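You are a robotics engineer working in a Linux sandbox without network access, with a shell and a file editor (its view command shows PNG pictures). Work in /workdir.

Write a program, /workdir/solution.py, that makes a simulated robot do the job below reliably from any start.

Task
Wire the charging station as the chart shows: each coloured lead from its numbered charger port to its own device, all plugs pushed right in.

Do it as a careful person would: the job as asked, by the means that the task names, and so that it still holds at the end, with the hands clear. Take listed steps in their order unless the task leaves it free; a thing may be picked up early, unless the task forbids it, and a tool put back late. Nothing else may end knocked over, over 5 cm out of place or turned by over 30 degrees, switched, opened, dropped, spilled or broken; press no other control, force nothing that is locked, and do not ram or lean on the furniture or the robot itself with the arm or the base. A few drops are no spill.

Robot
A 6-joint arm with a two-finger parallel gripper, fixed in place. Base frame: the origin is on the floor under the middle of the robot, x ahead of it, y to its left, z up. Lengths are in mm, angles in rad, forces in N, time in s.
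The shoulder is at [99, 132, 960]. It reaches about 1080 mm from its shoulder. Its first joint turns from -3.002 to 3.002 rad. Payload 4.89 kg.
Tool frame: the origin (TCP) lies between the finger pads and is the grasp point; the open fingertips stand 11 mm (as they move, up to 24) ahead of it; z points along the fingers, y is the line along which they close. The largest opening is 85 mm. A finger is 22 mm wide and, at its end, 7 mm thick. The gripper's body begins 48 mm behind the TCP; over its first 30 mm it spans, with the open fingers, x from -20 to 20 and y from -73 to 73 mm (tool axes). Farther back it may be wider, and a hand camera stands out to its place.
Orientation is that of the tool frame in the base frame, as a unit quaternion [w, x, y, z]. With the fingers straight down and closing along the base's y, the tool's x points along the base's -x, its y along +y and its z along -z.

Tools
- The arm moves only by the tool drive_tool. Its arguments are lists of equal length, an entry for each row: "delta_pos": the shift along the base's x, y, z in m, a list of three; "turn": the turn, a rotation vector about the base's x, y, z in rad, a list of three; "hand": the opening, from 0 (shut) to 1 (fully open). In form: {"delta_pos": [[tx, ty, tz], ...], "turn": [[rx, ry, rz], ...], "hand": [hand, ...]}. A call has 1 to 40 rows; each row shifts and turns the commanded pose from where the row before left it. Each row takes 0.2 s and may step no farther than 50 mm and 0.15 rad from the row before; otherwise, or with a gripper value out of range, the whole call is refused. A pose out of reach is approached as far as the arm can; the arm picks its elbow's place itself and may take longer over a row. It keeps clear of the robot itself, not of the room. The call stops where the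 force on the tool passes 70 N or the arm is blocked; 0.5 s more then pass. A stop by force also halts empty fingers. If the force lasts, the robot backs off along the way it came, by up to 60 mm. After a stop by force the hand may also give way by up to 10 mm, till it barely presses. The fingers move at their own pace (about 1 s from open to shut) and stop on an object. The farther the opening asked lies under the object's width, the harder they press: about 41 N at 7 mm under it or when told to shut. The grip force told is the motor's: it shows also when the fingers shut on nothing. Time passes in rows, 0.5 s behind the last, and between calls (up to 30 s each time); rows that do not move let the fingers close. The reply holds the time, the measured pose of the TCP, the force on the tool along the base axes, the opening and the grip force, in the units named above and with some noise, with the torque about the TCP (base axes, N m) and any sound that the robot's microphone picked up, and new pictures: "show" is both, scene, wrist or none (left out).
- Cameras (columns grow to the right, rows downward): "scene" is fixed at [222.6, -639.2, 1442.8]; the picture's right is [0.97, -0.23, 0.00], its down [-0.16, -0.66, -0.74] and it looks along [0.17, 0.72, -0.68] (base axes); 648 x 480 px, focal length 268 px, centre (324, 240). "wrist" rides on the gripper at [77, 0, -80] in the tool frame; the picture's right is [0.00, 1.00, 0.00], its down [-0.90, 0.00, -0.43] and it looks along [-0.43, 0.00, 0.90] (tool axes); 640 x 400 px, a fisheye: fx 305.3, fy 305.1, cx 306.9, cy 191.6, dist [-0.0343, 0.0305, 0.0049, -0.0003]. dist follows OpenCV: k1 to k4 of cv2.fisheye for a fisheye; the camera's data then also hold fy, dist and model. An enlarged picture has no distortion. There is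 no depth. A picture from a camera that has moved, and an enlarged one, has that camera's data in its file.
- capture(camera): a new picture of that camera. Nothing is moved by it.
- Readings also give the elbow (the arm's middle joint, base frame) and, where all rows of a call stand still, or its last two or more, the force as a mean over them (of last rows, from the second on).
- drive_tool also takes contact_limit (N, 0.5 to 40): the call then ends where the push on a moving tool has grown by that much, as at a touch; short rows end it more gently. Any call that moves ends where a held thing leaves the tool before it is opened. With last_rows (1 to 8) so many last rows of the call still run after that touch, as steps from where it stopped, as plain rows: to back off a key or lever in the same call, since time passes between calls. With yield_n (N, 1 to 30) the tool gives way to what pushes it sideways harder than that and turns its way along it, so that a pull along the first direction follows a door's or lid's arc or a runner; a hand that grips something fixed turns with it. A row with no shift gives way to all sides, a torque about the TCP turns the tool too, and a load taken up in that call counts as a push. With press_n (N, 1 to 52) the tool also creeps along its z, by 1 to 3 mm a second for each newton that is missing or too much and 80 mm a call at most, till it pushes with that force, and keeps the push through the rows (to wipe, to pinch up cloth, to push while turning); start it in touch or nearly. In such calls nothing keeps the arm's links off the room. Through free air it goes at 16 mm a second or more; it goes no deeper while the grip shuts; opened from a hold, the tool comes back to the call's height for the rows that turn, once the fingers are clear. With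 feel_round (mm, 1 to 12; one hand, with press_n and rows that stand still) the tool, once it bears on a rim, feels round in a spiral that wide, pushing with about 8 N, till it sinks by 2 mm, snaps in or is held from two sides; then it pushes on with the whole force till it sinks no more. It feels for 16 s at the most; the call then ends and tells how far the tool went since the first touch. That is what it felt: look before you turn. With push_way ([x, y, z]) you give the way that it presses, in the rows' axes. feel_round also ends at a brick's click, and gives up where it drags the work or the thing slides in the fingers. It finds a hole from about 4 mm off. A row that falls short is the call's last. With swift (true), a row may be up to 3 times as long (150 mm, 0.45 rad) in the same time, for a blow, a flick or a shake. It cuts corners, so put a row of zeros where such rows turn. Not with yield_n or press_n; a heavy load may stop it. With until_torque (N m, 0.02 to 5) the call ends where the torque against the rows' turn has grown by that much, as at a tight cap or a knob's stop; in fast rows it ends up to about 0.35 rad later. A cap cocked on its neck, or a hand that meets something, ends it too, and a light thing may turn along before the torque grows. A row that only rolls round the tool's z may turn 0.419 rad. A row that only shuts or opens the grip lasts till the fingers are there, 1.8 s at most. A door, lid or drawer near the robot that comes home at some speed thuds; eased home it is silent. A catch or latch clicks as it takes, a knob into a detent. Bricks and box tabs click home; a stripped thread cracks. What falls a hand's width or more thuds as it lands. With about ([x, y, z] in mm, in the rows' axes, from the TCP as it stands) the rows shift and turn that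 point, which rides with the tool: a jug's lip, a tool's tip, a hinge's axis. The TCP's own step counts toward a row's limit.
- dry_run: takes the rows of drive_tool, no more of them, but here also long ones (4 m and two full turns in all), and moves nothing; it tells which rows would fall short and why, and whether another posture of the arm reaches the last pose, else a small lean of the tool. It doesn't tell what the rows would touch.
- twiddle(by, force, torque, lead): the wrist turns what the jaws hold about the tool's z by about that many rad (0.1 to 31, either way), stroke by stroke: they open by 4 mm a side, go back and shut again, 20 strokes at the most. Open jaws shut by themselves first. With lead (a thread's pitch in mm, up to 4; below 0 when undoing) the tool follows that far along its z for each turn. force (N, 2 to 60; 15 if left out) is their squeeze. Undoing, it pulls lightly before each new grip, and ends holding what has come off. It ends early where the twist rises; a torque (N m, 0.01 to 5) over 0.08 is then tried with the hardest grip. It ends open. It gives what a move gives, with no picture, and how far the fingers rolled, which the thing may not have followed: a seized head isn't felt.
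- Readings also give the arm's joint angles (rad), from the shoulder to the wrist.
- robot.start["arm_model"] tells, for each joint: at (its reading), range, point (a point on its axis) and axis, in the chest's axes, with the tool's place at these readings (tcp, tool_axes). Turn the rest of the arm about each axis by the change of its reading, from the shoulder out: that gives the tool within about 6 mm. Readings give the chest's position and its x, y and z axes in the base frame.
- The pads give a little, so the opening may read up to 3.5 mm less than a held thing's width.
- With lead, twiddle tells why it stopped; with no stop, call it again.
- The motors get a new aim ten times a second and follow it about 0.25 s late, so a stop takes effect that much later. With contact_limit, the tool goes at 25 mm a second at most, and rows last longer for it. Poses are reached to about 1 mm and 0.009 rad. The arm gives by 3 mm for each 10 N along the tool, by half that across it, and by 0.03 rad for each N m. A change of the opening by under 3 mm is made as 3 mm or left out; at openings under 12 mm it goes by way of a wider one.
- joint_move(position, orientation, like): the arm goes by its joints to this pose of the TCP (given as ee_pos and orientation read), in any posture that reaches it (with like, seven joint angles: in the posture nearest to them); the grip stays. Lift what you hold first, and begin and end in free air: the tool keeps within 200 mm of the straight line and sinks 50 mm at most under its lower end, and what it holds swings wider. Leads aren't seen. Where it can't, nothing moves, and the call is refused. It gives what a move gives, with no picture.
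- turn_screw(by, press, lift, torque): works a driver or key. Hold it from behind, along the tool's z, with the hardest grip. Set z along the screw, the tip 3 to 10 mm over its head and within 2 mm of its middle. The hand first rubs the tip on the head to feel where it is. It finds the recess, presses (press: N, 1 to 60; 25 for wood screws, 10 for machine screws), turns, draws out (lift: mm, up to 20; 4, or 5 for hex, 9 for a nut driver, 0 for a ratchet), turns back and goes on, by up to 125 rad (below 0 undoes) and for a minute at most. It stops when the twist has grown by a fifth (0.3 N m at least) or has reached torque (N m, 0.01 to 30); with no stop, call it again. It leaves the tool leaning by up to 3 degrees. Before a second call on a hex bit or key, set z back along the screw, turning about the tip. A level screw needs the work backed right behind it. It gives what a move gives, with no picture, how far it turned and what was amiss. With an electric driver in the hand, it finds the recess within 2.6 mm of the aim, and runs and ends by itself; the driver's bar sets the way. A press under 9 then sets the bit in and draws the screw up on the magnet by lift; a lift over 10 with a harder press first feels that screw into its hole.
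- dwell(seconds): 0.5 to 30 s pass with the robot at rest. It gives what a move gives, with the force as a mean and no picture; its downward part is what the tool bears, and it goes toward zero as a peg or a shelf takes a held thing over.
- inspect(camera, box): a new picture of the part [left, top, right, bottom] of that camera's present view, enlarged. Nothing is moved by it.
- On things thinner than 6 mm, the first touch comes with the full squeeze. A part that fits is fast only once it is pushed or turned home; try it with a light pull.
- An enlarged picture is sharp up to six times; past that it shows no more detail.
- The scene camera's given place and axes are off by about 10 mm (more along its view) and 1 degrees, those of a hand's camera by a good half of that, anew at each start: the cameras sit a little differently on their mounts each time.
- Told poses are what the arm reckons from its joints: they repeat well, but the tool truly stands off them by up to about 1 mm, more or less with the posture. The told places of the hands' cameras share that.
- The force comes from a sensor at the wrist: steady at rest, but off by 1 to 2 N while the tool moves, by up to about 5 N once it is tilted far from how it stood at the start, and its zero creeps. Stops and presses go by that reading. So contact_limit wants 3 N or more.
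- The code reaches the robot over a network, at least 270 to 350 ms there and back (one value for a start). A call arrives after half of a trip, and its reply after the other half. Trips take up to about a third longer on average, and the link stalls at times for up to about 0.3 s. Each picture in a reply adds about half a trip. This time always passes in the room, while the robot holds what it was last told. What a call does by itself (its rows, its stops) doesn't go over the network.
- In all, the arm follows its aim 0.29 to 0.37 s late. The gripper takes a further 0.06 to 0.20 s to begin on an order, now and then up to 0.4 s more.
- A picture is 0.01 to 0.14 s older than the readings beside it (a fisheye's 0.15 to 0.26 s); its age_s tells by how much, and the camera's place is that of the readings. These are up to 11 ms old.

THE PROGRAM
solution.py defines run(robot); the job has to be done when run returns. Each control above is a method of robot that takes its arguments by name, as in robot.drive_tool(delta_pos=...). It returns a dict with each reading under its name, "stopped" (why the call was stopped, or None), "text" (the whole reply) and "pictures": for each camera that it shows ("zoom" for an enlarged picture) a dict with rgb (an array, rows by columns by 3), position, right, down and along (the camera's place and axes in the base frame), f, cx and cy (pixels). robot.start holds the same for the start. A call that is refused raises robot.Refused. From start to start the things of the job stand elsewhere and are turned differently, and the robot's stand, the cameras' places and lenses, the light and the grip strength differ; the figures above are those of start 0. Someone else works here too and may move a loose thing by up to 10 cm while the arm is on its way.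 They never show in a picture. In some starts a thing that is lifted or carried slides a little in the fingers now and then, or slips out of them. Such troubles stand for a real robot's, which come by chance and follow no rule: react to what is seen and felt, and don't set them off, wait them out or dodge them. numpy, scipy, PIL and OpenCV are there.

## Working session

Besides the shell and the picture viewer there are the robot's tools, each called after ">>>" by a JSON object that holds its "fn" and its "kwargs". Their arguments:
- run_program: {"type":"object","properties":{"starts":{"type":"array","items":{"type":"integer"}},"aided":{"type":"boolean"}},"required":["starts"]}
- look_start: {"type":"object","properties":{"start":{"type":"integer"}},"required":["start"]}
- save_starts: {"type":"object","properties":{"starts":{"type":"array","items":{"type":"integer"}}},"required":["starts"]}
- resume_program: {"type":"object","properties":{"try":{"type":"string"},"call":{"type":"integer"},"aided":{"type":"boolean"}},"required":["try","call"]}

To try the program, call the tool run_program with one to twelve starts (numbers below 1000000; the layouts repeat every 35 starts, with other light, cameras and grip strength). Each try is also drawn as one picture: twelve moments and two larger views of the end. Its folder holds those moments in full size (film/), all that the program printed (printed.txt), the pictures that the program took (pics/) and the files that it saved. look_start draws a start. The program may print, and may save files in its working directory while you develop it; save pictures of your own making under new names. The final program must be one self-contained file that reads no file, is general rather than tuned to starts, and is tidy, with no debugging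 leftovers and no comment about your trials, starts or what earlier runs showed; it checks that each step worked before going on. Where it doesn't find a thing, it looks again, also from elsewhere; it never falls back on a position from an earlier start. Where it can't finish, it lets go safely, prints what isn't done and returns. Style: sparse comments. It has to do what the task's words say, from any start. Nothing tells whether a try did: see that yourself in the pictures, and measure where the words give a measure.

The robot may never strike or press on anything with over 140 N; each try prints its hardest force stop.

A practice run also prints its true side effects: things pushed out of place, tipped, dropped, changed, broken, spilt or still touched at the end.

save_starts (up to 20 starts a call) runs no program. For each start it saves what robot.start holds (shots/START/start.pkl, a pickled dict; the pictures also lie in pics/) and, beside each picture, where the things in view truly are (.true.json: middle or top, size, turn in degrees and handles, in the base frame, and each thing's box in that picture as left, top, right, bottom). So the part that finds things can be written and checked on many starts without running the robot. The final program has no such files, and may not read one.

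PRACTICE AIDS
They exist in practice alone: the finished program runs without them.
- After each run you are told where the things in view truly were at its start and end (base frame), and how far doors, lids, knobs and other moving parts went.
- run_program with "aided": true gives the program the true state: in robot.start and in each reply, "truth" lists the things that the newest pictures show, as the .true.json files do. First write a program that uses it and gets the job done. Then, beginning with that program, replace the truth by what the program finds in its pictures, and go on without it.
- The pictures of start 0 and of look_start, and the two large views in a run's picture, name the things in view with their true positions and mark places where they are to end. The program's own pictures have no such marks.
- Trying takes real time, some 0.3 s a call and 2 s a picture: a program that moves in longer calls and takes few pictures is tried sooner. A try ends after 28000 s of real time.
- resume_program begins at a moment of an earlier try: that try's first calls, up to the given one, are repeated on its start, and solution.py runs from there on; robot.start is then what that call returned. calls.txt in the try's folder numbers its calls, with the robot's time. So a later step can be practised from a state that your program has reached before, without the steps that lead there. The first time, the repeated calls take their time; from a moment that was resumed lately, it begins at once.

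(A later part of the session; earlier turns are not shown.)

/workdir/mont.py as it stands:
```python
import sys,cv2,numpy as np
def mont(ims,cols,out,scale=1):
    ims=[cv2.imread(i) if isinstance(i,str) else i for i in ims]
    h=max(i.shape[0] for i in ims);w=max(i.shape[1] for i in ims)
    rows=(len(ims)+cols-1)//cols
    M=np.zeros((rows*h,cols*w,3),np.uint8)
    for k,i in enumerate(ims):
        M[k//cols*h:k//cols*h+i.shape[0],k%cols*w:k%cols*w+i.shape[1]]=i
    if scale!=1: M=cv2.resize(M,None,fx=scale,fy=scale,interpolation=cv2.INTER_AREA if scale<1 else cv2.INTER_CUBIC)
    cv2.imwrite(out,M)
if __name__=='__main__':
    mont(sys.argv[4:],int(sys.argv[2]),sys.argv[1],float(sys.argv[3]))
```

```bash
cd /workdir && cat src/d_qorder.py src/e_arm.py src/f_survey.py
```

```text
# ---------------------------------------------------------------- the order of work

LINKS = 22


def cable_path(layout, plug, other):
    """The cable from plug to other in the table's plane, as LINKS links."""
    path = layout.trace(plug)[:, :2]
    gaps = np.linalg.norm(path - other.tail[:2], axis=1)
    gaps[:40] = np.inf
    if gaps.min() < 30:
        path = path[:max(gaps.argmin() - 5, 2)]
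    path = np.vstack([path, other.tail[:2]])
    lengths = np.r_[0, np.cumsum(np.linalg.norm(np.diff(path, axis=0), axis=1))]
    marks = np.linspace(0, lengths[-1], LINKS + 1)
    return np.column_stack([np.interp(marks, lengths, column) for column in path.T])


def drape(path, ends, fast):
    """How a springy cable that lay along path will lie between these plugs, of which some are fast."""
    link = CABLE_LENGTH / LINKS
    start = np.unwrap(np.arctan2(*np.diff(path, axis=0).T[::-1]))
    ways = start[0] + wrap(ends[0].yaw + np.pi - start[0]), start[-1] + wrap(ends[1].yaw - start[-1])

    def points(x):
        steps = link * np.column_stack([np.cos(x[2:]), np.sin(x[2:])])
        return x[:2] + np.vstack([[0, 0], np.cumsum(steps, axis=0)])

    def strains(x):
        chain = points(x)
        slid = chain - path
        slid /= np.sqrt(np.linalg.norm(slid, axis=1, keepdims=True) + 15)
        pulls = [(chain[i] - end.tail[:2]) * (3.0 if held else 0.8) for i, end, held in zip((0, -1), ends, fast)]
        return np.concatenate([slid.ravel(), *pulls, 42 * np.diff(np.r_[ways[0], x[2:], ways[1]])])

    return points(least_squares(strains, np.r_[path[0], start], x_scale=np.r_[50, 50, [1] * LINKS], max_nfev=25).x)


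def hindrance(chain, plug, margin):
    """From 0 to 1: how much a cable along chain is in the way of taking this plug."""
    dense = np.concatenate([chain, (chain[1:] + chain[:-1]) / 2])
    body = np.array([plug.centre[:2] + along * plug.axes[:2, 0] for along in (-12, 2, 16)])
    return float(ramp(-np.linalg.norm(dense[:, None] - body, axis=-1).min(), -margin, -10))


def next_socket(layout, loose, homes, handicap):
    """The socket to wire next, so that the fewest loose plugs will end up under a cable."""
    hindered, tangle = {}, {}
    for colour, pair in CHART.items():
        free = [name for name in pair if name in loose]
        if not free:
            continue
        ends = [loose.get(name, homes[name]) for name in pair]
        path = cable_path(layout, *ends) if pair[0] in loose else cable_path(layout, *ends[::-1])[::-1]
        apart = unit(homes[pair[1]].centre - homes[pair[0]].centre)
        for wired in {frozenset(), frozenset(free[:1]), frozenset(free[1:]), frozenset(free)}:
            fast = [name in wired or name not in loose for name in pair]
            ends = [homes[name] if held else loose[name] for name, held in zip(pair, fast)]
            chain = drape(path, ends, fast) if wired else path
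            parts = {pair[0]: chain[7:], pair[1]: chain[:-7]}
            hindered[colour, wired] = {name: hindrance(parts.get(name, chain), plug, 42 if wired else 24)
                                       for name, plug in loose.items()}
            span = ends[1].centre - ends[0].centre
            tangle[colour, wired] = 1.5 * ramp(-span @ apart, -70, 20) + ramp(np.linalg.norm(span), 330, 450)

    @functools.lru_cache(maxsize=None)
    def best(wired):
        options = []
        for name in loose.keys() - wired:
            then = wired | {name}
            colour = loose[name].colour
            cost = sum(hindered[lead, wired & set(pair)][name]
                       for lead, pair in CHART.items() if (lead, frozenset()) in hindered)
            cost += tangle[colour, then & set(CHART[colour])] + (0 if wired else handicap[name])
            options.append((cost + best(then)[0], name))
        return min(options, default=(0.0, None))

    log('ORDER', best(frozenset())) #DEV
    return best(frozenset())[1]


# ---------------------------------------------------------------- the arm

def pose_of(reply):
    w, x, y, z = reply["orientation"]
    return np.array(reply["ee_pos"], float), Rotation.from_quat([x, y, z, w]).as_matrix()


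class Arm:
    def __init__(self, robot):
        self.robot = robot
        self.reply = robot.start
        self.place, self.axes = pose_of(self.reply)
        self.aim = self.place, self.axes
        self.opening = self.reply["grip_width"]
        self.fix = np.zeros(6)
        self.lens = robot.start["pictures"]["wrist"]
        told = Camera(self.lens, self.fix)
        self.mount = (told.place - self.place) @ self.axes, self.axes.T @ told.axes

        model = robot.start["arm_model"]
        points, axes = np.array(model["point"]), np.array(model["axis"])
        self.hub = np.array(robot.start["chest position"]) + points[0]
        self.stretch = sum(np.linalg.norm(np.cross(points[b] - points[a], axes[1])) for a, b in ((1, 3), (3, 4)))
        self.sidestep = (points[5] - points[0]) @ axes[1]
        self.wrist_link = abs((points[6] - points[5]) @ axes[5])
        self.hand_length = (model["tcp"] - points[5]) @ np.array(model["tool_axes"])[2]
        self.spin_way = np.sign(axes[-1] @ np.array(model["tool_axes"])[2])
        self.spin_limit = min(np.abs(model["range"][-1]))
        self.spin_zero = 0.0
        self.spin_zero = model["at"][-1] - self.posture(self.place, self.axes)[1]

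    def posture(self, place, axes):
        """The reach to spare at this pose, the last joint's angle, and the fingers' lean along the elbow's axis."""
        wrist = place - self.hand_length * axes[:, 2] - self.hub
        swing = np.arctan2(wrist[1], wrist[0]) - np.arcsin(min(self.sidestep / np.hypot(*wrist[:2]), 1))
        side = heading(swing + np.pi / 2)
        link = self.wrist_link * unit(np.cross(axes[:, 2], side))
        spin = self.spin_zero - self.spin_way * np.arctan2(link @ axes[:, 1], link @ axes[:, 0])
        return self.stretch - np.linalg.norm(wrist - self.sidestep * side - link), wrap(spin), axes[:, 2] @ side

    def reaches(self, place, axes):
        """A large lean would bring the wrist near its singularity."""
        spare, spin, lean = self.posture(place, axes)
        return spare > 12 and abs(spin) < self.spin_limit - 0.08 and abs(lean) < 0.73

    def take(self, reply):
        self.reply = reply
        self.place, self.axes = pose_of(reply)

    @property
    def force(self):
        return np.array(self.reply.get("mean force", self.reply["ft_force"]), float)

    @property
    def width(self):
        return self.reply["grip_width"]

    def move(self, place=None, axes=None, opening=None, step=45.0, rest=0, **options):
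        """A straight move, turning the way that the last joint allows; false if it was stopped."""
        place = self.aim[0] if place is None else np.asarray(place, float)
        axes = self.aim[1] if axes is None else axes
        if opening is not None:
            self.opening = opening
        spin = self.posture(place, axes)[1] - self.posture(*self.aim)[1]
        if abs(spin) > 2.2:
            halfway = (place + self.aim[0]) / 2, axes @ rot([0, 0, -self.spin_way * spin / 2])
            return self.move(*halfway, step=step, **options) and self.move(place, axes, None, step, rest, **options)
        shift, turn = place - self.aim[0], rotvec(axes @ self.aim[1].T)
        rows = int(min(np.ceil(max(np.linalg.norm(shift) / step, np.linalg.norm(turn) / 0.13, 1)), 40 - rest))
        still = [[0.0, 0.0, 0.0]] * rest
        self.take(self.robot.drive_tool(
            delta_pos=[(shift / rows / 1000).tolist()] * rows + still,
            turn=[(turn / rows).tolist()] * rows + still,
            hand=[float(np.clip(self.opening / 85, 0, 1))] * (rows + rest), **options))
        stopped = self.reply["stopped"]
        astray = np.linalg.norm(self.place - place) > 1.3 or np.linalg.norm(rotvec(self.axes @ axes.T)) > 0.012
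        self.aim = (self.place, self.axes) if stopped or astray else (place, axes)
        log('move', np.round(S @ self.place, 1), np.round(S @ (self.place - place), 1), np.round(S @ rotvec(self.axes @ axes.T), 3), np.round(S @ self.force, 1), self.width, options, stopped or '', [l for l in self.reply['text'].split('\n')[1:] if 'sound' in l or 'felt' in l or 'click' in l]) #DEV
        return not stopped

    def settle(self, place, axes, **options):
        """Moves there and corrects what is left."""
        for _ in range(3):
            if not self.move(place, axes, rest=1, **options):
                return False
            if np.linalg.norm(self.place - place) < 0.8 and np.linalg.norm(rotvec(self.axes @ axes.T)) < 0.01:
                break
            self.aim = self.place, self.axes
        return np.linalg.norm(self.place - place) < 2.5

    def camera_pose(self, place, axes):
        seat = axes @ self.mount[1]
        return place + axes @ self.mount[0] + seat @ self.fix[:3], seat @ rot(self.fix[3:])

    def viewing_place(self, target, axes, distance, dip=0.0):
        """The tool's place at which target lies dip below the middle of the picture."""
        offset, view = self.camera_pose(np.zeros(3), axes)
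        return target - distance * view @ [0, np.sin(dip), np.cos(dip)] - offset

    def look(self):
        picture = self.robot.capture(camera="wrist")["pictures"]["wrist"]
        keep(picture) #DEV
        return Camera(picture, self.fix)

    def zoom(self, points, margin=6):
        """An enlarged picture that takes in these points."""
        seat = self.axes @ self.mount[1]
        lens = dict(self.lens, position=self.place + self.axes @ self.mount[0],
                    right=seat[:, 0], down=seat[:, 1], along=seat[:, 2])
        pixels = Camera(lens, self.fix).project(points).reshape(-1, 2)
        size = np.array(self.lens["rgb"].shape[1::-1])
        half = np.minimum(np.maximum(np.ptp(pixels, axis=0) / 2 + margin, 40), size / 2)
        middle = np.clip((pixels.min(0) + pixels.max(0)) / 2, half, size - half)
        box = [int(round(value)) for value in (*(middle - half), *(middle + half))]
        picture = self.robot.inspect(camera="wrist", box=box)["pictures"]["zoom"]
        keep(picture) #DEV
        return Camera(picture, self.fix)


# ---------------------------------------------------------------- the survey

class Survey:
    """Finds the station and, from its sockets, how the hand camera sits."""

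    def __init__(self, arm):
        self.arm = arm
        self.station = None
        self.gains = None
        self.sightings = []

    def run(self):
        arm = self.arm
        high = TABLE_GUESS + 410
        for bearing, radius in ((-0.33, 690), (-0.55, 620), (0.0, 620), (-1.0, 650), (0.6, 650), (-0.3, 520)):
            arm.move([*arm.place[:2], max(arm.place[2], high - 60)], opening=85)
            arm.move(heading(bearing) * radius + UP * high, hand_axes(bearing), rest=1)
            camera = arm.look()
            self.gains = table_gains(camera.picture["rgb"])
            score, origin, yaw = find_row(camera, self.gains)
            log('row', score, S @ origin, np.degrees(yaw)) #DEV
            if score < 2.6:
                continue
            self.station = Station(origin, yaw)
            self.sightings, arm.fix = [], np.zeros(6)
            if self.find_charger() and self.measure():
                return
        raise Failure("the charging station was not found")

    def view(self, target, turn, pitch, distance, dip=0.0):
        arm = self.arm
        while True:
            axes = hand_axes(self.station.yaw + turn, pitch)
            place = arm.viewing_place(target, axes, distance, dip)
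            if arm.reaches(place, axes) or pitch > 0.7:
                return arm.move(place, axes, rest=1)
            pitch += 0.05

    def find_charger(self):
        arm, station = self.arm, self.station
        for turn, pitch, distance in ((0, 0.3, 330), (0.2, 0.45, 300), (-0.2, 0.2, 300)):
            middle = station.at(0, 0, PORT_HEIGHT)
            self.view(middle, turn, pitch, distance)
            camera = arm.zoom(corners(middle, station.axes, [0, 100, 45]))
            for depth in (0, 20, -20):
                guess = station.at(depth, 0, PORT_HEIGHT)
                marks = socket_marks(camera, "wide", guess, station.yaw, (95, 40), 4)
                rays = np.array([point - camera.place for _, point in marks])
                points = camera.place + rays * (guess[2] - camera.place[2]) / rays[:, 2:]
                order = np.argsort(-station.local(points)[:, 1])
                gaps = np.diff(points[order], axis=0)
                log('charger', [round(float(s), 2) for s, _ in marks], gaps.round(1).tolist()) #DEV
                if (min(score for score, _ in marks) > 0.45 and np.abs(gaps - gaps.mean(0)).max() < 2.5
                        and abs(np.linalg.norm(gaps.mean(0)) - 40) < 5):
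                    station.origin = points.mean(0) - UP * PORT_HEIGHT
                    station.yaw = np.arctan2(*gaps.mean(0)[1::-1]) + np.pi / 2
                    for name, index in zip(CHARGER, order):
                        self.sightings.append((name, camera.picture, camera.project(marks[index][1])))
                    return True
        return False

    def sight(self, names, reach):
        arm, station = self.arm, self.station
        spots = [corners(station.socket(name), station.axes, [0, reach[0] + 10, reach[1] + 6]) for name in names]
        camera = arm.zoom(np.concatenate(spots))
        found = 0
        for name in names:
            score, point = socket_marks(camera, SOCKETS[name][0], station.socket(name), station.yaw, reach)[0]
            log('sight', name, round(float(score), 2), station.local(point).round(1)) #DEV
            if score > (0.55 if name in CHARGER else 0.7):
                self.sightings.append((name, camera.picture, camera.project(point)))
                found += 1
        arm.fix, misfits = station.adjust(self.sightings, arm.fix)
        log('adjust', arm.fix.round(4), (S @ station.origin).round(1), np.degrees(station.yaw).round(2), misfits.max().round(2)) #DEV
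        return found

    def measure(self):
        station = self.station
        views = ((0.6, 0.3, 230, 0.0), (0, 0.65, 240, 0.0), (-0.6, 0.3, 230, 0.0), (0, 0.0, 210, 0.13))
        found = 0
        for turn, pitch, distance, dip in views:
            self.view(station.at(0, 0, PORT_HEIGHT), turn, pitch, distance, dip)
            found += self.sight(CHARGER, (12, 10))
        if found < 10:
            return False
        for name in ("toothbrush", "wax warmer", "face brush", "mirror"):
            for turn, pitch in ((0, 0.25), (0.3, 0.4), (-0.3, 0.4)):
                self.view(station.socket(name), turn, pitch, 210, 0.1)
                if self.sight([name], (22, 12)):
                    break
            else:
                return False
        self.arm.fix, misfits = station.adjust(self.sightings, self.arm.fix)
        log('offsets', {n: o.round(1).tolist() for n, o in station.offsets.items()}, misfits.round(2)) #DEV
        return np.percentile(misfits, 80) < 1.0



    def set_table(self, height):
        self.station.table, self.station.table_doubt = height, 0.1
        self.arm.fix, _ = self.station.adjust(self.sightings, self.arm.fix)
        log('table', height, self.arm.fix.round(4), (S @ self.station.origin).round(1), _.max().round(2)) #DEV
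```

```bash
cd /workdir && cat src/g_grasp.py
```

```text
# ---------------------------------------------------------------- ways to hold a plug

FINGERTIP = 23.4
PITCHES = np.radians([0, 5, 10, 14, 18, 22, -10])
LEANS = [(pitch, 0.0) for pitch in PITCHES] + [
    (pitch, roll) for pitch in np.radians([0, 12, 20]) for roll in np.radians([9, -9])]
FINGER_GAPS = ((5, 5), (3, 3), (1.3, 6), (6, 1.3), (1.6, 1.6))


def hand_points(opening):
    """Corners of the fingertips, the hand, the wrist and the camera in the tool frame."""
    half = opening / 2
    outline = ((11, half + 7, FINGERTIP), (11, half + 22, -7), (14, half + 34, -32), (20, 68, -52), (45, 50, -80),
               (40, 40, -160), (42, 42, -235), (42, 42, -310))
    points = [[sx * x, sy * y, z] for x, y, z in outline for sx in (-1, 1) for sy in (-1, 1)]
    return np.concatenate([points, corners([80, 0, -85], np.eye(3), [25, 30, 28])])


@dataclass
class Grasp:
    cost: float
    place: np.ndarray
    axes: np.ndarray
    opening: float
    purpose: str  # "insert", "shift" (to a better spot) or "drag" (by the cable)
    draw: np.ndarray = None  # the first move, out from under other cables


class Planner:
    """Tool poses for taking, laying down and inserting plugs. A held plug is given in the tool frame."""

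    def __init__(self, arm, station):
        self.arm, self.station = arm, station
        self.pad_middle = 0.0

    def possible(self, place, axes, opening=30.0):
        return self.arm.reaches(place, axes) and self.station.clears(place + hand_points(opening) @ axes.T)

    def finger_pose(self, point, yaw, pitch, roll, lift, opening):
        """The pose with the fingers astride point and their lowest corner lift above the table."""
        axes = hand_axes(yaw, pitch, roll)
        height = self.station.origin[2] + lift + 11 * abs(np.sin(pitch)) + (opening / 2 + 7) * abs(np.sin(roll))
        return point + axes @ [0, -self.pad_middle, (height - point[2]) / axes[2, 2] - FINGERTIP], axes

    def between_pads(self, plug, place, axes):
        """The plug as it is held once the pads have squared it up."""
        centre, nose = (plug.centre - place) @ axes, unit(plug.axes[:, 0] @ axes * [1, 0, 1])
        centre[1] = self.pad_middle
        side = np.array([0, -np.sign(nose[0]), 0])
        frame = np.column_stack([nose, side, np.cross(nose, side)])
        return plug.moved(centre, frame if plug.upright else frame @ rot([np.pi / 2, 0, 0]))

    def insertion_pose(self, held, gap, roll, pitch=0.0):
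        """The pose at which the held plug's body stands gap in front of its socket."""
        station = self.station
        tip = station.socket(held.socket) + station.axes[:, 0] * (TIP[held.kind] - gap)
        wanted = level_axes(station.yaw, pitch, roll)
        axes = wanted @ held.axes.T
        return tip - wanted[:, 0] * (TIP[held.kind] + held.size[0] / 2) - axes @ held.centre, axes

    @staticmethod
    def rolls(plug):
        """Only a round plug goes in when rolled about its axis."""
        return np.radians(sorted(range(-45, 46, 5), key=abs) if plug.kind == "round" else [0])

    def insertion_roll(self, held, pitch=0.0):
        """The least roll at which the plug can be put in, or None."""
        for roll in self.rolls(held):
            place, axes = self.insertion_pose(held, 0, roll, pitch)
            if (self.arm.reaches(place + self.station.axes[:, 0] * 8, axes)
                    and self.station.clears(place + hand_points(held.size[1])[8:] @ axes.T)):
                return roll
        return None

    def body_poses(self, plug, point, lift, opening, flips=(0, np.pi)):
        """Possible poses astride point: (cost, place, axes, whether the plug can go in from that grip)."""
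        for flip in flips:
            for pitch, roll in LEANS:
                place, axes = self.finger_pose(point, plug.yaw + flip, pitch, roll,
                                               max(lift - 3 * abs(np.sin(pitch)), 1), opening)
                if not self.possible(place, axes, opening):
                    continue
                final = None
                if plug.upright and not flip and -9.5 < (point - plug.centre) @ plug.axes[:, 0] < 0.5:
                    final = self.insertion_roll(self.between_pads(plug, place, axes))
                cost = 4 * abs(pitch) + 14 * abs(roll) + flip / 3 + (7 if final is None else 3 * abs(final))
                yield cost, place, axes, final is not None
                if final == 0:
                    return

    def body_grasps(self, plug, sight, wary):
        """A cable on the table may pass under a raised fingertip; when wary, cables count as off the table."""
        cables = sight.cables_near(plug)
        bodies = cv2.morphologyEx(cables, cv2.MORPH_OPEN, disc(4.5 * sight.camera.scale(plug.centre)))
        level = level_axes(plug.yaw)
        foot = np.r_[plug.centre[:2], self.station.origin[2]]
        width, height = plug.section
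        nose = 14 + TIP[plug.kind]
        covered = sight.overlaid(plug)
        log('near', plug.colour, plug.kind, 'covered', covered, 'upright', plug.upright) #DEV

        def area(along, across, heights, mask=cables):
            return sight.area(mask, foot, level, along, across, heights)

        for offset in (-3, -6, 0, -9, -12, -15, -18, 4, 8, 12, 16, 19):
            along = (offset - 12.5, offset + 12.5)
            heights = [2, 8, 14] if wary or covered else [2, 6]
            options = []
            for gaps in FINGER_GAPS:
                pinched = under = blocked = 0
                for side, gap in zip((1, -1), gaps):
                    edges = side * (width / 2 + np.array([-1.5, gap - 1.2, gap + 8]))
                    pinched += area(along, edges[:2], heights) * (gap > 2 or covered)
                    under += area(along, edges[1:], heights)
                    blocked += area(along, edges[1:], [7], bodies)
                cost = 0.15 * (10 - sum(gaps)) + (pinched > 3) * (12 + pinched / 5) + (blocked > 8) * 15
                options.append((cost + (under > 3) * (9 + under / 15 if wary or covered else 2.5), gaps, under > 3))
            cost, gaps, shallow = min(options)
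            draw = None
            if covered:
                front, rear = (area(part, (-width / 2, width / 2), [height]) for part in ((offset, nose), (-26, offset)))
                draw = level[:, 0] * (-45 if front >= rear else 30) + UP * 8
            point = plug.centre + level @ [offset, (gaps[0] - gaps[1]) / 2, 0]
            for extra, place, axes, insert in self.body_poses(plug, point, 5.0 if shallow else 1.5, width + sum(gaps)):
                if draw is None or self.possible(place + draw, axes):
                    yield Grasp(cost + extra + 0.1 * abs(offset + 3), place, axes, width + sum(gaps),
                                "insert" if insert else "shift", draw)

    def cable_grasps(self, plug, layout, anchor):
        """Ways to drag the plug to a bare spot by its cable; anchor is where the other end is fast, or None."""
        path = layout.trace(plug)[:32]
        room = layout.room(plug, path)

        def free(*points):
            return layout.read(room, np.array([points])).min()

        for index in range(3, len(path) - 2, 2):
            back = unit(path[index + 2] - path[index - 2])
            poses = [(8 * abs(pitch), self.finger_pose(path[index], np.arctan2(back[1], back[0]) + flip, pitch, 0, 0.3, 16))
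                     for pitch in PITCHES for flip in (np.pi, 0)]
            cost, (place, axes) = next((pose for pose in poses if self.possible(*pose[1], 16)), (0, (None, None)))
            if place is None:
                continue
            drags = []
            for length in (45, 80, 120):
                for turn in np.radians(np.arange(-90, 91, 30)):
                    draw = length * rot([0, 0, turn]) @ back
                    trail = plug.centre
                    for share in np.linspace(0.1, 1, 10):
                        hand = path[index] + share * draw
                        trail = hand + unit(trail - hand) * np.linalg.norm(plug.centre - path[index])
                    taut = anchor is not None and np.linalg.norm(hand - anchor) > CABLE_LENGTH - 60 - 5 * index
                    if not taut and self.possible(place + draw, axes, 16) and self.station.local(hand)[0] > -330:
                        spare = free(trail, trail + 14 * unit(trail - hand), trail - 16 * unit(trail - hand))
                        drags.append((0.15 * max(28 - spare, 0) + length / 100 + abs(turn) / 3, tuple(draw)))
            if drags:
                extra, draw = min(drags)
                yield Grasp(9 + cost + extra + 0.1 * index + max(21 - free(path[index]), 0),
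                            place, axes, 16, "drag", draw + UP * 6)

    def laying_pose(self, held, now, room, layout, anchor):
        """A pose that lays the held plug on a bare spot near where it is now; on its side, it is tipped over."""
        station = self.station
        points = layout.points[::6, ::6]
        ahead, left, _ = np.moveaxis(station.local(points), -1, 0)
        bearing = np.arctan2(now.centre[1], now.centre[0])
        options = []
        for yaw in (now.yaw, now.yaw + np.clip(wrap(bearing - now.yaw), -0.5, 0.5), station.yaw):
            free = np.min([layout.read(room, points + heading(yaw) * along) for along in (-20, -2, 16)], axis=0)
            cost = (np.linalg.norm(points - now.centre, axis=-1) + 12 * np.maximum(28 - free, 0)
                    + 50 * abs(wrap(yaw - now.yaw)))
            if anchor is not None:
                cost += 20 * np.maximum(np.linalg.norm(points - anchor, axis=-1) - 380, 0)
            cost[(ahead > -60) | (ahead < -300) | (np.abs(left) > 420)] = np.inf
            options += [(cost.flat[i], points.reshape(-1, 3)[i], yaw) for i in np.argsort(cost, axis=None)[:600]]
        on_side = abs(held.axes[1, 1]) < 0.5
        solid = np.concatenate([hand_points(30)[4:], corners(held.centre, held.axes, held.size / 2)])
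        for _, spot, yaw in sorted(options, key=lambda option: option[0]):
            lying = held.moved(np.r_[spot[:2], station.origin[2] + held.size[2] / 2], level_axes(yaw))
            for roll in np.radians([45, 135] if on_side else [0]):
                axes = level_axes(yaw, 0, roll) @ held.axes.T
                place = lying.centre - axes @ held.centre
                place[2] = station.origin[2] + (2.5 if on_side else 0.5) - (solid @ axes[2]).min()
                poses = self.body_poses(lying, lying.centre - 3 * lying.axes[:, 0], 1.5, 28, flips=[0])
                if self.possible(place, axes) and any(insert and cost < 4 for cost, _, _, insert in poses):
                    log('set down', (S @ spot).round(), round(np.degrees(yaw)), round(_)) #DEV
                    return place, axes
        return None
```

```bash
cd /workdir && cat src/g_job.py
```

```text
# ---------------------------------------------------------------- the job

VIEWPOINTS = ((-190, 0, 330), (-250, 150, 340), (-250, -150, 340), (-130, 0, 300), (-340, 0, 400))
GAP_LIMIT = 0.1


class Job:
    def __init__(self, robot):
        self.arm = Arm(robot)
        self.survey = Survey(self.arm)
        self.station = self.planner = self.layout = None
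        self.held = self.first_grip = None
        self.seated = set()
        self.tries = dict.fromkeys(SOCKETS, 0)
        self.gap_limit = dict.fromkeys(SOCKETS, GAP_LIMIT)
        self.random = np.random.default_rng(0)

    # Looking

    def sight(self, points):
        return Sight(self.arm.zoom(points), self.survey.gains)

    def rise(self, height):
        arm = self.arm
        if self.station.local(arm.place)[2] < height - 2:
            arm.move([*arm.place[:2], self.station.origin[2] + height])

    def overview(self, viewpoint):
        arm, station = self.arm, self.station
        self.rise(90)
        arm.move(station.at(*viewpoint), hand_axes(station.yaw, -0.05), opening=85, rest=1)
        ahead, left, _ = viewpoint
        sights = [self.sight(corners(station.at(ahead + 40, left + side, 0), station.axes, [160, 230, 0]))
                  for side in (-200, 200)]
        self.layout = Layout(sights, station.at(-225, 0, 0), station.yaw, 225, 600)
        note(kind='over', fix=arm.fix, origin=station.origin, yaw=station.yaw, gains=self.survey.gains, offsets=station.offsets) #DEV

    def feel_table(self):
        """Touches the table at a bare spot to learn its height."""
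        arm, station, layout = self.arm, self.station, self.layout
        room = cv2.distanceTransform((layout.masks.max(-1) < 0.5).astype(np.uint8), cv2.DIST_L2, 5)
        ahead, left, _ = np.moveaxis(station.local(layout.points), -1, 0)
        axes = hand_axes(station.yaw)
        for _ in range(4):
            score = np.minimum(room, 45) - 0.04 * np.hypot(ahead + 120, left + 40)
            score[(ahead > -50) | (ahead < -280) | (np.abs(left) > 330)] = -99
            spot = layout.points[np.unravel_index(score.argmax(), score.shape)].copy()
            room[np.linalg.norm(layout.points - spot, axis=-1) < 60] = 0
            spot[2] = station.origin[2] + FINGERTIP
            if not self.planner.possible(spot, axes):
                continue
            arm.move(spot + UP * 70, axes, opening=24)
            if arm.move(spot + UP * 10, step=10, contact_limit=6):
                touched = not arm.move(spot - UP * 7, step=1.0, contact_limit=4)
                height = arm.place[2] - FINGERTIP
                if touched and abs(height - station.origin[2]) < 3.5:
                    self.survey.set_table(height)
                    return
            self.rise(90)

    def home(self, name):
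        """The plug that belongs in this socket, pushed right in."""
        colour = next(colour for colour, pair in CHART.items() if name in pair)
        kind, axes = SOCKETS[name][0], self.station.axes
        return Plug(colour, kind, self.station.socket(name) - axes[:, 0] * BODY[kind][0] / 2, axes)

    def anchor(self, plug):
        others = self.seated.intersection(CHART[plug.colour]) - {plug.socket}
        return self.home(others.pop()).tail if others else None

    def loose_plugs(self):
        """The plugs that the last overview shows on the table, by their sockets."""
        loose = {}
        eye = self.layout.sights[0].camera.place
        for colour, pair in CHART.items():
            found = self.layout.plugs(colour)
            for name in self.seated.intersection(pair):
                ray = self.home(name).centre - eye
                seeming = eye + ray * (self.layout.table + 6 - eye[2]) / ray[2]
                found = [fits for fits in found if np.linalg.norm(best_fit(fits)[0].centre - seeming) > 18]
            options = []
            for names in (pair, pair[::-1]):
                chosen = {name: fits[SOCKETS[name][0]] for name, fits in zip(names, found)}
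                options.append((sum(quality - 0.3 * (name in self.seated) for name, (_, quality) in chosen.items()),
                                {name: plug for name, (plug, _) in chosen.items()}))
            loose.update(max(options, key=lambda option: option[0])[1])
        return loose

    def look_at(self, centre, yaws, half, opening=30.0):
        """A near view of a box that heads the first of these ways, from as straight above as can be."""
        arm = self.arm
        for pitch in np.arange(0, 0.8, 0.1):
            for yaw in yaws:
                axes = hand_axes(yaw, pitch)
                place = arm.viewing_place(centre, axes, 175, 0.04)
                if self.planner.possible(place, axes, opening):
                    self.rise(85)
                    arm.move(place, axes, opening=opening, rest=1)
                    return self.sight(corners(centre, level_axes(yaws[0]), half))
        return None

    def examine(self, rough):
        """The plug as a near view shows it on the table, with that view."""
        for _ in range(2):
            bearing = np.arctan2(rough.centre[1], rough.centre[0])
            sight = self.look_at(rough.centre, (rough.yaw, rough.yaw + np.pi, self.station.yaw, bearing), [50, 45, 0])
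            if sight is None:
                break
            near = Layout([sight], np.r_[rough.centre[:2], self.station.origin[2]], rough.yaw, 60, 60)
            fits = [best_fit(fits) for fits in near.plugs(rough.colour, (0.0, np.pi / 2))]
            plug, quality = min((fit for fit in fits if fit[1] > 0.5), default=(None, 0.0),
                                key=lambda fit: np.linalg.norm(fit[0].centre - rough.centre))
            for name in CHART[rough.colour]:
                near_home = np.linalg.norm((self.home(name).centre - (plug or rough).centre)[:2]) < 30
                if near_home and self.in_socket(name, sight)[2] > max(quality, 0.65):
                    log('IN SOCKET', name) #DEV
                    self.check_socket(name)
                    return None, None
            if plug is None:
                break
            if np.linalg.norm(plug.centre - rough.centre) < 12:
                return plug, sight
            rough = plug
        return None, None

    # Holding

    def in_hand(self):
        return self.held.out_of(self.arm)

    def holding(self):
        return self.held is not None and self.arm.width > 8

    def grip_sight(self):
        arm = self.arm
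        sight = self.sight(corners(arm.place + arm.axes @ [-8, 0, FINGERTIP - 4], arm.axes, [44, 18, 0]))
        plug = self.in_hand() #DEV
        note(kind='held', colour=plug.colour, pk=plug.kind, centre=plug.centre, axes=plug.axes, place=self.arm.place, tool=self.arm.axes, truth=[t for t in self.arm.robot.capture(camera='wrist').get('truth', []) if t['name'] == f'{plug.colour} {plug.kind} plug'] if 'truth' in self.arm.robot.start else None) #DEV
        return sight

    @staticmethod
    def sag(plug, sight):
        """How far the plug seems to sit aside, higher and more nose-down, and the fit's quality."""
        seen, quality = fit_plug(plug, sight, [0, 2, 3, 0, 0.2, 0])
        return np.r_[((seen.centre - plug.centre) @ plug.axes)[1:], rotvec(plug.axes.T @ seen.axes)[1]], quality

    def take(self, plug, grasp):
        arm = self.arm
        arm.move([*grasp.place[:2], max(arm.place[2], grasp.place[2] + 45)], grasp.axes, opening=grasp.opening)
        arm.move(grasp.place + UP * 30, grasp.axes)
        arm.move(grasp.place + UP * 14, grasp.axes, step=8, contact_limit=6)
        arm.move(grasp.place, grasp.axes, step=3, contact_limit=5)
        if arm.place[2] > grasp.place[2] + 4.5 or not arm.move(opening=0, rest=2):
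            return False
        if grasp.purpose == "drag":
            return 0.5 < arm.width < 6
        if abs(arm.width - plug.section[0]) > 1.2:
            return False
        self.held = self.planner.between_pads(plug, arm.place, arm.axes)
        if grasp.purpose == "insert":
            self.note_grip()
        return True

    def note_grip(self):
        sight = self.grip_sight()
        seen, quality = fit_plug(self.in_hand(), sight, [3, 2, 0, 0, 0, 0])
        log('taken', ((seen.centre - self.in_hand().centre) @ seen.axes).round(2), round(quality, 2)) #DEV
        if quality > 0.5:
            self.held = seen.into(self.arm)
            self.planner.pad_middle += 0.6 * (self.held.centre[1] - self.planner.pad_middle)
        self.first_grip = self.held, self.in_hand().into(sight.camera), self.sag(self.in_hand(), sight)[0]

    def check_grip(self, sight):
        """Follows a slide in the fingers; false if the plug is lost or badly askew."""
        first, viewed, then = self.first_grip
        plug = viewed.out_of(sight.camera)
        now, quality = self.sag(plug, sight)
        aside, rise, tipping = now - then
        aside += (plug.into(self.arm).centre - first.centre) @ first.axes[:, 1]
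        log('grip', round(aside, 1), round(rise, 1), round(-np.degrees(tipping), 1), round(quality, 2)) #DEV
        if abs(rise) < 0.7 and abs(tipping) < 0.04:
            rise = tipping = 0.0
        self.held = first.moved(first.centre + first.axes @ [0, aside, rise], first.axes @ rot([0, tipping, 0]))
        return quality > 0.5 and abs(tipping) < 0.35

    def carry(self, place, axes=None, **options):
        """Moves the held plug, once more if that was stopped; false if it is lost."""
        for _ in range(2):
            if not self.holding() or self.arm.move(place, axes, **options):
                break
        return self.holding()

    def let_go(self, opening):
        arm = self.arm
        self.held = None
        arm.move(opening=opening, rest=2)
        arm.move(arm.place - arm.axes[:, 2] * 30, step=12)

    def lay_down(self, source):
        """Lays the held plug, which the last overview shows as source, on a bare spot."""
        arm, layout = self.arm, self.layout
        room = layout.room(source, layout.trace(source)[:14])
        pose = self.planner.laying_pose(self.held, self.in_hand(), room, layout, self.anchor(source))
        place, axes = pose or (np.r_[arm.place[:2], self.station.origin[2] + FINGERTIP + 2], arm.axes)
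        self.rise(75)
        if self.carry([*place[:2], arm.place[2]], axes, step=25) and self.carry(place + UP * 18, axes, step=20):
            arm.move(place, axes, step=4, contact_limit=5)
        self.let_go(arm.width + 8)

    # Plugging in

    def gap(self):
        plug = self.in_hand()
        return (self.home(plug.socket).centre - plug.centre) @ self.station.axes[:, 0]

    def push(self):
        arm = self.arm
        arm.move(arm.aim[0] + self.station.axes[:, 0] * (self.gap() + 14), step=2, contact_limit=25)

    def feel(self):
        arm, way = self.arm, self.station.axes[:, 0]
        arm.move(arm.aim[0] + way * (self.gap() - TIP[self.held.kind] - 1), step=2, contact_limit=5)
        arm.move(rest=3, press_n=24, feel_round=6, push_way=way.tolist())
        if self.gap() < TIP[self.held.kind] - 1.5:
            self.push()

    def plug_in(self):
        arm, station, planner = self.arm, self.station, self.planner
        kind, socket = self.held.kind, station.socket(self.held.socket)
        way, left, _ = station.axes.T
        roll = planner.insertion_roll(self.held) or 0.0
        place, axes = planner.insertion_pose(self.held, TIP[kind] + 25, roll)
        if not (self.carry([*place[:2], max(place[2] + 35, arm.place[2])], axes, step=30)
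                and self.carry(place + UP * 12, axes, step=20)):
            return False
        ready = planner.insertion_pose(self.held, TIP[kind] + 9, roll)
        for enter, pitch, enough in ((self.push, 0, 1.5), (self.feel, 0, 2.8),
                                     (self.feel, 0.07, 2.8), (self.feel, -0.07, 2.8)):
            arm.settle(*ready)
            sight = self.grip_sight()
            if not self.holding() or not self.check_grip(sight):
                return False
            roll = planner.insertion_roll(self.held, pitch)
            if roll is None:
                continue
            score, mark = socket_marks(sight.camera, kind, socket, station.yaw, (4, 4))[0]
            aside = left * ((mark - socket) @ left) * (score > 0.6)
            log('mark', round(float(score), 2), ((mark - socket) @ station.axes).round(2)) #DEV
            ready = planner.insertion_pose(self.held, TIP[kind] + 9, roll, pitch)
            place, axes = planner.insertion_pose(self.held, TIP[kind] + 4, roll, pitch)
            arm.settle(place + aside, axes)
            if self.holding():
                enter()
            log('PUSH', self.held.socket, enter.__name__, pitch, 'gap', round(self.gap(), 1), ((arm.place - place - aside) @ station.axes).round(1), self.gap() < enough) #DEV
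            if not self.holding() or self.gap() < enough:
                return self.holding()
            arm.move(arm.place - way * (TIP[kind] + 9 - self.gap()), step=4, rest=1)
        return False

    def push_again(self, plug, anew):
        """Takes a plug that sticks in its socket and pushes it on, or draws it out and plugs it in anew."""
        arm, planner = self.arm, self.planner
        opening = plug.size[1] + 10
        poses = ((plug.centre - plug.axes[:, 0] * 4 - axes @ [0, planner.pad_middle, FINGERTIP - 4], axes)
                 for axes in (hand_axes(self.station.yaw, pitch, roll)
                              for roll in planner.rolls(plug) for pitch in PITCHES[:-1]))
        place, axes = next((pose for pose in poses if arm.reaches(pose[0] + plug.axes[:, 0] * 15, pose[1])), (None, None))
        if place is None:
            return False
        arm.move(place - axes[:, 2] * 35, axes, opening=opening)
        gripped = (arm.move(place, axes, step=4, contact_limit=5) and arm.move(opening=0, rest=2)
                   and abs(arm.width - plug.size[1]) < 2.5)
        if gripped:
            self.held = planner.between_pads(plug, arm.place, arm.axes)
            if anew:
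                arm.move(arm.place - plug.axes[:, 0] * (TIP[plug.kind] + 12), step=4, rest=1)
                self.note_grip()
                if not self.plug_in() and self.holding():
                    self.lay_down(self.in_hand())
                    return False
            else:
                self.push()
        self.let_go(opening)
        return gripped

    def in_socket(self, name, sight):
        """The plug fitted as sitting in this socket, how far it stands out, and the fit's quality."""
        home = self.home(name)
        sight = Sight(sight.camera, self.survey.gains, floor=0.55)
        plug, quality = home, 0.0
        for roll in Planner.rolls(home)[::3]:
            guess = home.moved(home.centre, home.axes @ rot([roll, 0, 0]))
            plug, quality = max((plug, quality), fit_plug(guess, sight, [5, 1, 0, 0, 0, 0.03]), key=lambda fit: fit[1])
            if quality > 0.9:
                break
        ahead, aside, _ = (plug.centre - home.centre) @ self.station.axes
        return plug, -ahead, quality * (-TIP[home.kind] < ahead < 3 and abs(aside) < 3)

    def check_socket(self, name):
        """Looks whether the plug is right in, and pushes it on if it is not; true if it was."""
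        centre = self.home(name).centre - self.station.axes[:, 0] * 8
        for pushes in range(4):
            sight = self.look_at(centre, [self.station.yaw], [36, 24, 0], opening=40)
            plug, gap, quality = self.in_socket(name, sight) if sight else (None, 0.0, 0.0)
            log('CHECK', name, 'gap', round(gap, 2), '[]', round(quality, 2)) #DEV
            note(kind='check', name=name) #DEV
            if quality < 0.65:
                break
            if gap < (1.1 if pushes else self.gap_limit[name]):
                if pushes or name not in self.seated:
                    self.gap_limit[name] = max(GAP_LIMIT, gap + 0.5)
                self.seated.add(name)
                return pushes == 0
            if pushes == 3 or not self.push_again(plug, anew=pushes == 2):
                break
        self.seated.discard(name)
        return False

    # The whole

    def choose_grasp(self, plug, sight):
        """The best grasp; the more often this plug was tried, the more the choice varies."""
        tries = self.tries[plug.socket]
        grasps = [*self.planner.body_grasps(plug, sight, wary=tries % 3 == 2),
                  *self.planner.cable_grasps(plug, self.layout, self.anchor(plug))]
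        whims = {purpose: self.random.uniform(0, 4 * max(tries - 2, 0)) for purpose in ("insert", "shift", "drag")}
        grasps.sort(key=lambda grasp: grasp.cost + whims[grasp.purpose] + self.random.uniform(0, 0.3 * tries))
        looks = 0
        for grasp in grasps:
            if grasp.purpose != "drag":
                return grasp
            looks += 1
            if looks <= 4 and self.cable_is_free(plug, grasp):
                return grasp
        return None

    def cable_is_free(self, plug, grasp):
        """Whether a near view shows the plug's cable, and no other, where the fingers will come down."""
        foot = grasp.place + grasp.axes[:, 2] * FINGERTIP
        foot[2] = self.station.origin[2]
        yaw = np.arctan2(-grasp.axes[1, 0], -grasp.axes[0, 0])
        sight = self.look_at(foot, [yaw], [40, 30, 0])
        if sight is None:
            return False
        own, leads = sight.masks[..., COLOURS.index(plug.colour)], sight.masks.max(-1)
        between = sight.area(own, foot, level_axes(yaw), (-11, 11), (-7, 7), [2])
        beside = sum(sight.area(leads, foot, level_axes(yaw), (-12, 12), (7 * side, 16 * side), [2, 12, 24])
                     for side in (1, -1))
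        across = sight.area(leads - own, foot, level_axes(yaw), (-12, 12), (-7, 7), [2, 12, 24])
        log('NOTE drag look', round(between), round(beside), round(across)) #DEV
        return between > 50 and beside + across < 8

    def handle(self, rough):
        """Plugs this plug in, or brings it to where that can be done; false if nothing was touched."""
        arm = self.arm
        plug, sight = self.examine(rough)
        if plug is None or (plug.socket in self.seated and self.check_socket(plug.socket)):
            return False
        grasp = self.choose_grasp(plug, sight)
        self.tries[plug.socket] += 1
        if grasp is None:
            return False
        log('GRASP', plug.socket, round(grasp.cost, 1), grasp.purpose, ((grasp.place - plug.centre) @ plug.axes).round(1), grasp.opening, grasp.draw) #DEV
        taken = self.take(plug, grasp)
        if not taken: log('NOT TAKEN', arm.width) #DEV
        if taken and grasp.draw is not None:
            arm.move(arm.place + UP * 2)
            arm.move(arm.place + grasp.draw, step=8, contact_limit=6)
        if not taken or not self.carry(arm.place + UP * 55 - heading(plug.yaw) * 12, step=20):
            self.let_go(grasp.opening)
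            return True
        bare = grasp.draw is None or not self.grip_sight().overlaid(self.in_hand())
        if grasp.purpose == "insert" and bare and self.plug_in():
            self.let_go(plug.size[1] + 8)
            self.check_socket(plug.socket)
        elif self.holding():
            self.lay_down(plug)
        else:
            log('LOST') #DEV
            self.let_go(grasp.opening)
        return True

    def handle_next(self):
        loose = self.loose_plugs()
        log('LOOSE', list(loose), sorted(self.seated)) #DEV
        homes = {name: self.home(name) for name in SOCKETS}
        while loose:
            handicap = {name: 0.25 * max(self.tries[name] - 1, 0) - 0.0003 * self.station.local(plug.centre)[0]
                        for name, plug in loose.items()}
            if self.handle(loose.pop(next_socket(self.layout, loose, homes, handicap))):
                return True
        return False

    def prepare(self):
        self.survey.run()
        self.station = self.survey.station
        self.planner = Planner(self.arm, self.station)
        self.overview(VIEWPOINTS[0])
        self.feel_table()

    def wire(self):
        searches = 0
        for _ in range(45):
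            if len(self.seated) == len(SOCKETS) and all([self.check_socket(name) for name in SOCKETS]):
                return
            if len(self.seated) == len(SOCKETS):
                continue
            self.overview(VIEWPOINTS[searches % len(VIEWPOINTS)])
            if self.handle_next():
                searches = 0
                continue
            searches += 1
            for name in SOCKETS.keys() - self.seated:
                self.check_socket(name)

    def withdraw(self):
        arm = self.arm
        if self.holding():
            arm.move([*arm.place[:2], self.station.origin[2] + FINGERTIP + 2], step=6, contact_limit=5)
            self.let_go(arm.width + 8)
        if self.station is not None:
            self.rise(90)
            arm.move(self.station.at(*VIEWPOINTS[0]), hand_axes(self.station.yaw), opening=85)


def run(robot):
    job = Job(robot)
    try:
        job.prepare()
        job.wire()
    except (Failure, robot.Refused) as trouble:
        print("Stopped:", trouble)
    finally: #DEV
        dump() #DEV
    job.withdraw()
    missing = [name for name in SOCKETS if name not in job.seated]
    print("Not plugged in: " + ", ".join(missing) if missing else "All leads are plugged in.")
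```

```bash
cd /workdir && cat mk.py ed.py pv.py && ls runs | tail -40 && ls runs/*017*35* | head; grep -n "force\b" src/*.py | head; awk 'length>120 && !/#DEV/ {print FILENAME": "FNR": "length}' src/*.py
```

```text
import glob
def source(): return ''.join(open(f).read() for f in sorted(glob.glob('/workdir/src/*.py')))
def edit(p,*pairs):
    s=open(p).read()
    for a,b in zip(pairs[::2],pairs[1::2]):
        assert s.count(a)==1,(s.count(a),a)
        s=s.replace(a,b)
    open(p,'w').write(s)
import sys,cv2
from dev import runpics
from mont import mont
ims=[];cache={}
for a in sys.argv[3:]:
    d,ks=a.split(':'); d='runs/'+d.replace('/','_start')
    P,N=runpics(d)
    for k in ks.split(','):
        im=P[int(k)]['rgb'][...,::-1].copy(); cv2.putText(im,f'{a.split(":")[0]}:{k}',(5,630),0,1.2,(255,255,255),2); ims.append(im)
mont(ims,int(sys.argv[1]),'v/a.png',float(sys.argv[2]))
011_start5
011_start6
012_start1
012_start11
012_start3
012_start6
012_start7
012_start8
013_start12
013_start13
013_start15
013_start17
013_start20
013_start21
013_start22
013_start24
013_start25
013_start27
013_start28
013_start7
014_start17
014_start22
014_start28
015_start17
016_start17
017_start35
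017_start37
017_start39
017_start40
017_start44
017_start45
017_start48
017_start49
017_start51
017_start53
017_start54
017_start62
018_start16
018_start19
018_start28
calls.txt
film
film.png
log.txt
notes.pkl
pics
printed.txt
solution.py
src/e_arm.py:51:    def force(self):
src/e_arm.py:52:        return np.array(self.reply.get("mean force", self.reply["ft_force"]), float)
src/e_arm.py:78:        log('move', np.round(S @ self.place, 1), np.round(S @ (self.place - place), 1), np.round(S @ rotvec(self.axes @ axes.T), 3), np.round(S @ self.force, 1), self.width, options, stopped or '', [l for l in self.reply['text'].split('\n')[1:] if 'sound' in l or 'felt' in l or 'click' in l]) #DEV
src/g_grasp.py: 121: 121
src/g_grasp.py: 139: 124
src/g_job.py: 267: 122
```

View /workdir/start0/pics/000_scene.png

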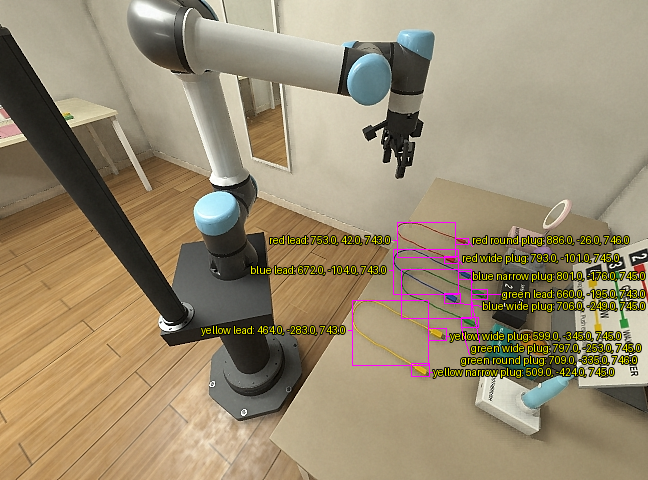

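```bash
cd /workdir && ls runs/017_start35/pics | head -20; python3 pv.py 3 0.6 017/35:0,1,3 017/62:0,1,3; cat dev.py mont.py | head -60
```

```text
000_scene.json
000_scene.png
000_wrist.json
000_wrist.png
003_wrist.json
003_wrist.png
006_zoom.json
006_zoom.png
008_zoom.json
008_zoom.png
011_zoom.json
011_zoom.png
013_zoom.json
013_zoom.png
016_zoom.json
016_zoom.png
018_zoom.json
018_zoom.png
021_zoom.json
021_zoom.png
import json,cv2,numpy as np
from scipy.spatial.transform import Rotation as Rot
from scipy.optimize import least_squares
S=np.array([[1,-1,0],[1,1,0],[0,0,2**.5]])/2**.5
def load(p):
    d=json.load(open(p+'.json')); d={k:(np.array(v) if isinstance(v,list) else v) for k,v in d.items()}
    d['rgb']=cv2.imread(p+'.png')[...,::-1].copy(); return d
def campose(d,c=np.zeros(6)):
    R=np.column_stack([d['right'],d['down'],d['along']]); U,_,V=np.linalg.svd(R); R=U@V
    return S@(d['position']+R@c[:3]), S@R@Rot.from_rotvec(c[3:6]).as_matrix()
def proj(d,X,c=np.zeros(6)):
    p,R=campose(d,c); Y=(np.asarray(X,float)-p)@R
    if 'dist' in d:
        r=np.hypot(Y[...,0],Y[...,1])+1e-9; t=np.arctan2(r,Y[...,2]); k=d['dist']
        s=t*(1+k[0]*t**2+k[1]*t**4+k[2]*t**6+k[3]*t**8)/r
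    else: s=1/Y[...,2]
    return np.stack([d['f']*Y[...,0]*s+d['cx'],d.get('fy',d['f'])*Y[...,1]*s+d['cy']],-1)
def rect(d,o,ex,ey,w,h,c=np.zeros(6)):
    j,i=np.meshgrid(np.arange(w),np.arange(h)); X=np.array(o,float)+j[...,None]*np.array(ex,float)+i[...,None]*np.array(ey,float)
    m=proj(d,X,c).astype(np.float32); return cv2.remap(d['rgb'],m[...,0],m[...,1],cv2.INTER_CUBIC)
import glob,pickle,os
def runpics(d):
    """kept pictures of a run, in order, with the notes"""
    N=pickle.load(open(d+'/notes.pkl','rb'))
    files=sorted(f[:-5] for f in glob.glob(d+'/pics/*.json') if not os.path.basename(f).startswith('000') and 'scene' not in f)
    out=[];i=0
    for k in N['kept']:
        while i<len(files):
            j=json.load(open(files[i]+'.json')); i+=1
            if np.allclose(j['position'],k['position'],atol=.06) and abs(j['f']-k['f'])<.1 and abs(j['cx']-k['cx'])<.1: out.append(files[i-1]); break
        else: out.append(None)
    class L:
        files=out
        def __getitem__(s,i): return dict(N['kept'][i],rgb=cv2.imread(out[i]+'.png')[...,::-1].copy())
        def __len__(s): return len(out)
    return L(),N['notes']
import sys,cv2,numpy as np
def mont(ims,cols,out,scale=1):
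    ims=[cv2.imread(i) if isinstance(i,str) else i for i in ims]
    h=max(i.shape[0] for i in ims);w=max(i.shape[1] for i in ims)
    rows=(len(ims)+cols-1)//cols
    M=np.zeros((rows*h,cols*w,3),np.uint8)
    for k,i in enumerate(ims):
        M[k//cols*h:k//cols*h+i.shape[0],k%cols*w:k%cols*w+i.shape[1]]=i
    if scale!=1: M=cv2.resize(M,None,fx=scale,fy=scale,interpolation=cv2.INTER_AREA if scale<1 else cv2.INTER_CUBIC)
    cv2.imwrite(out,M)
if __name__=='__main__':
    mont(sys.argv[4:],int(sys.argv[2]),sys.argv[1],float(sys.argv[3]))
```

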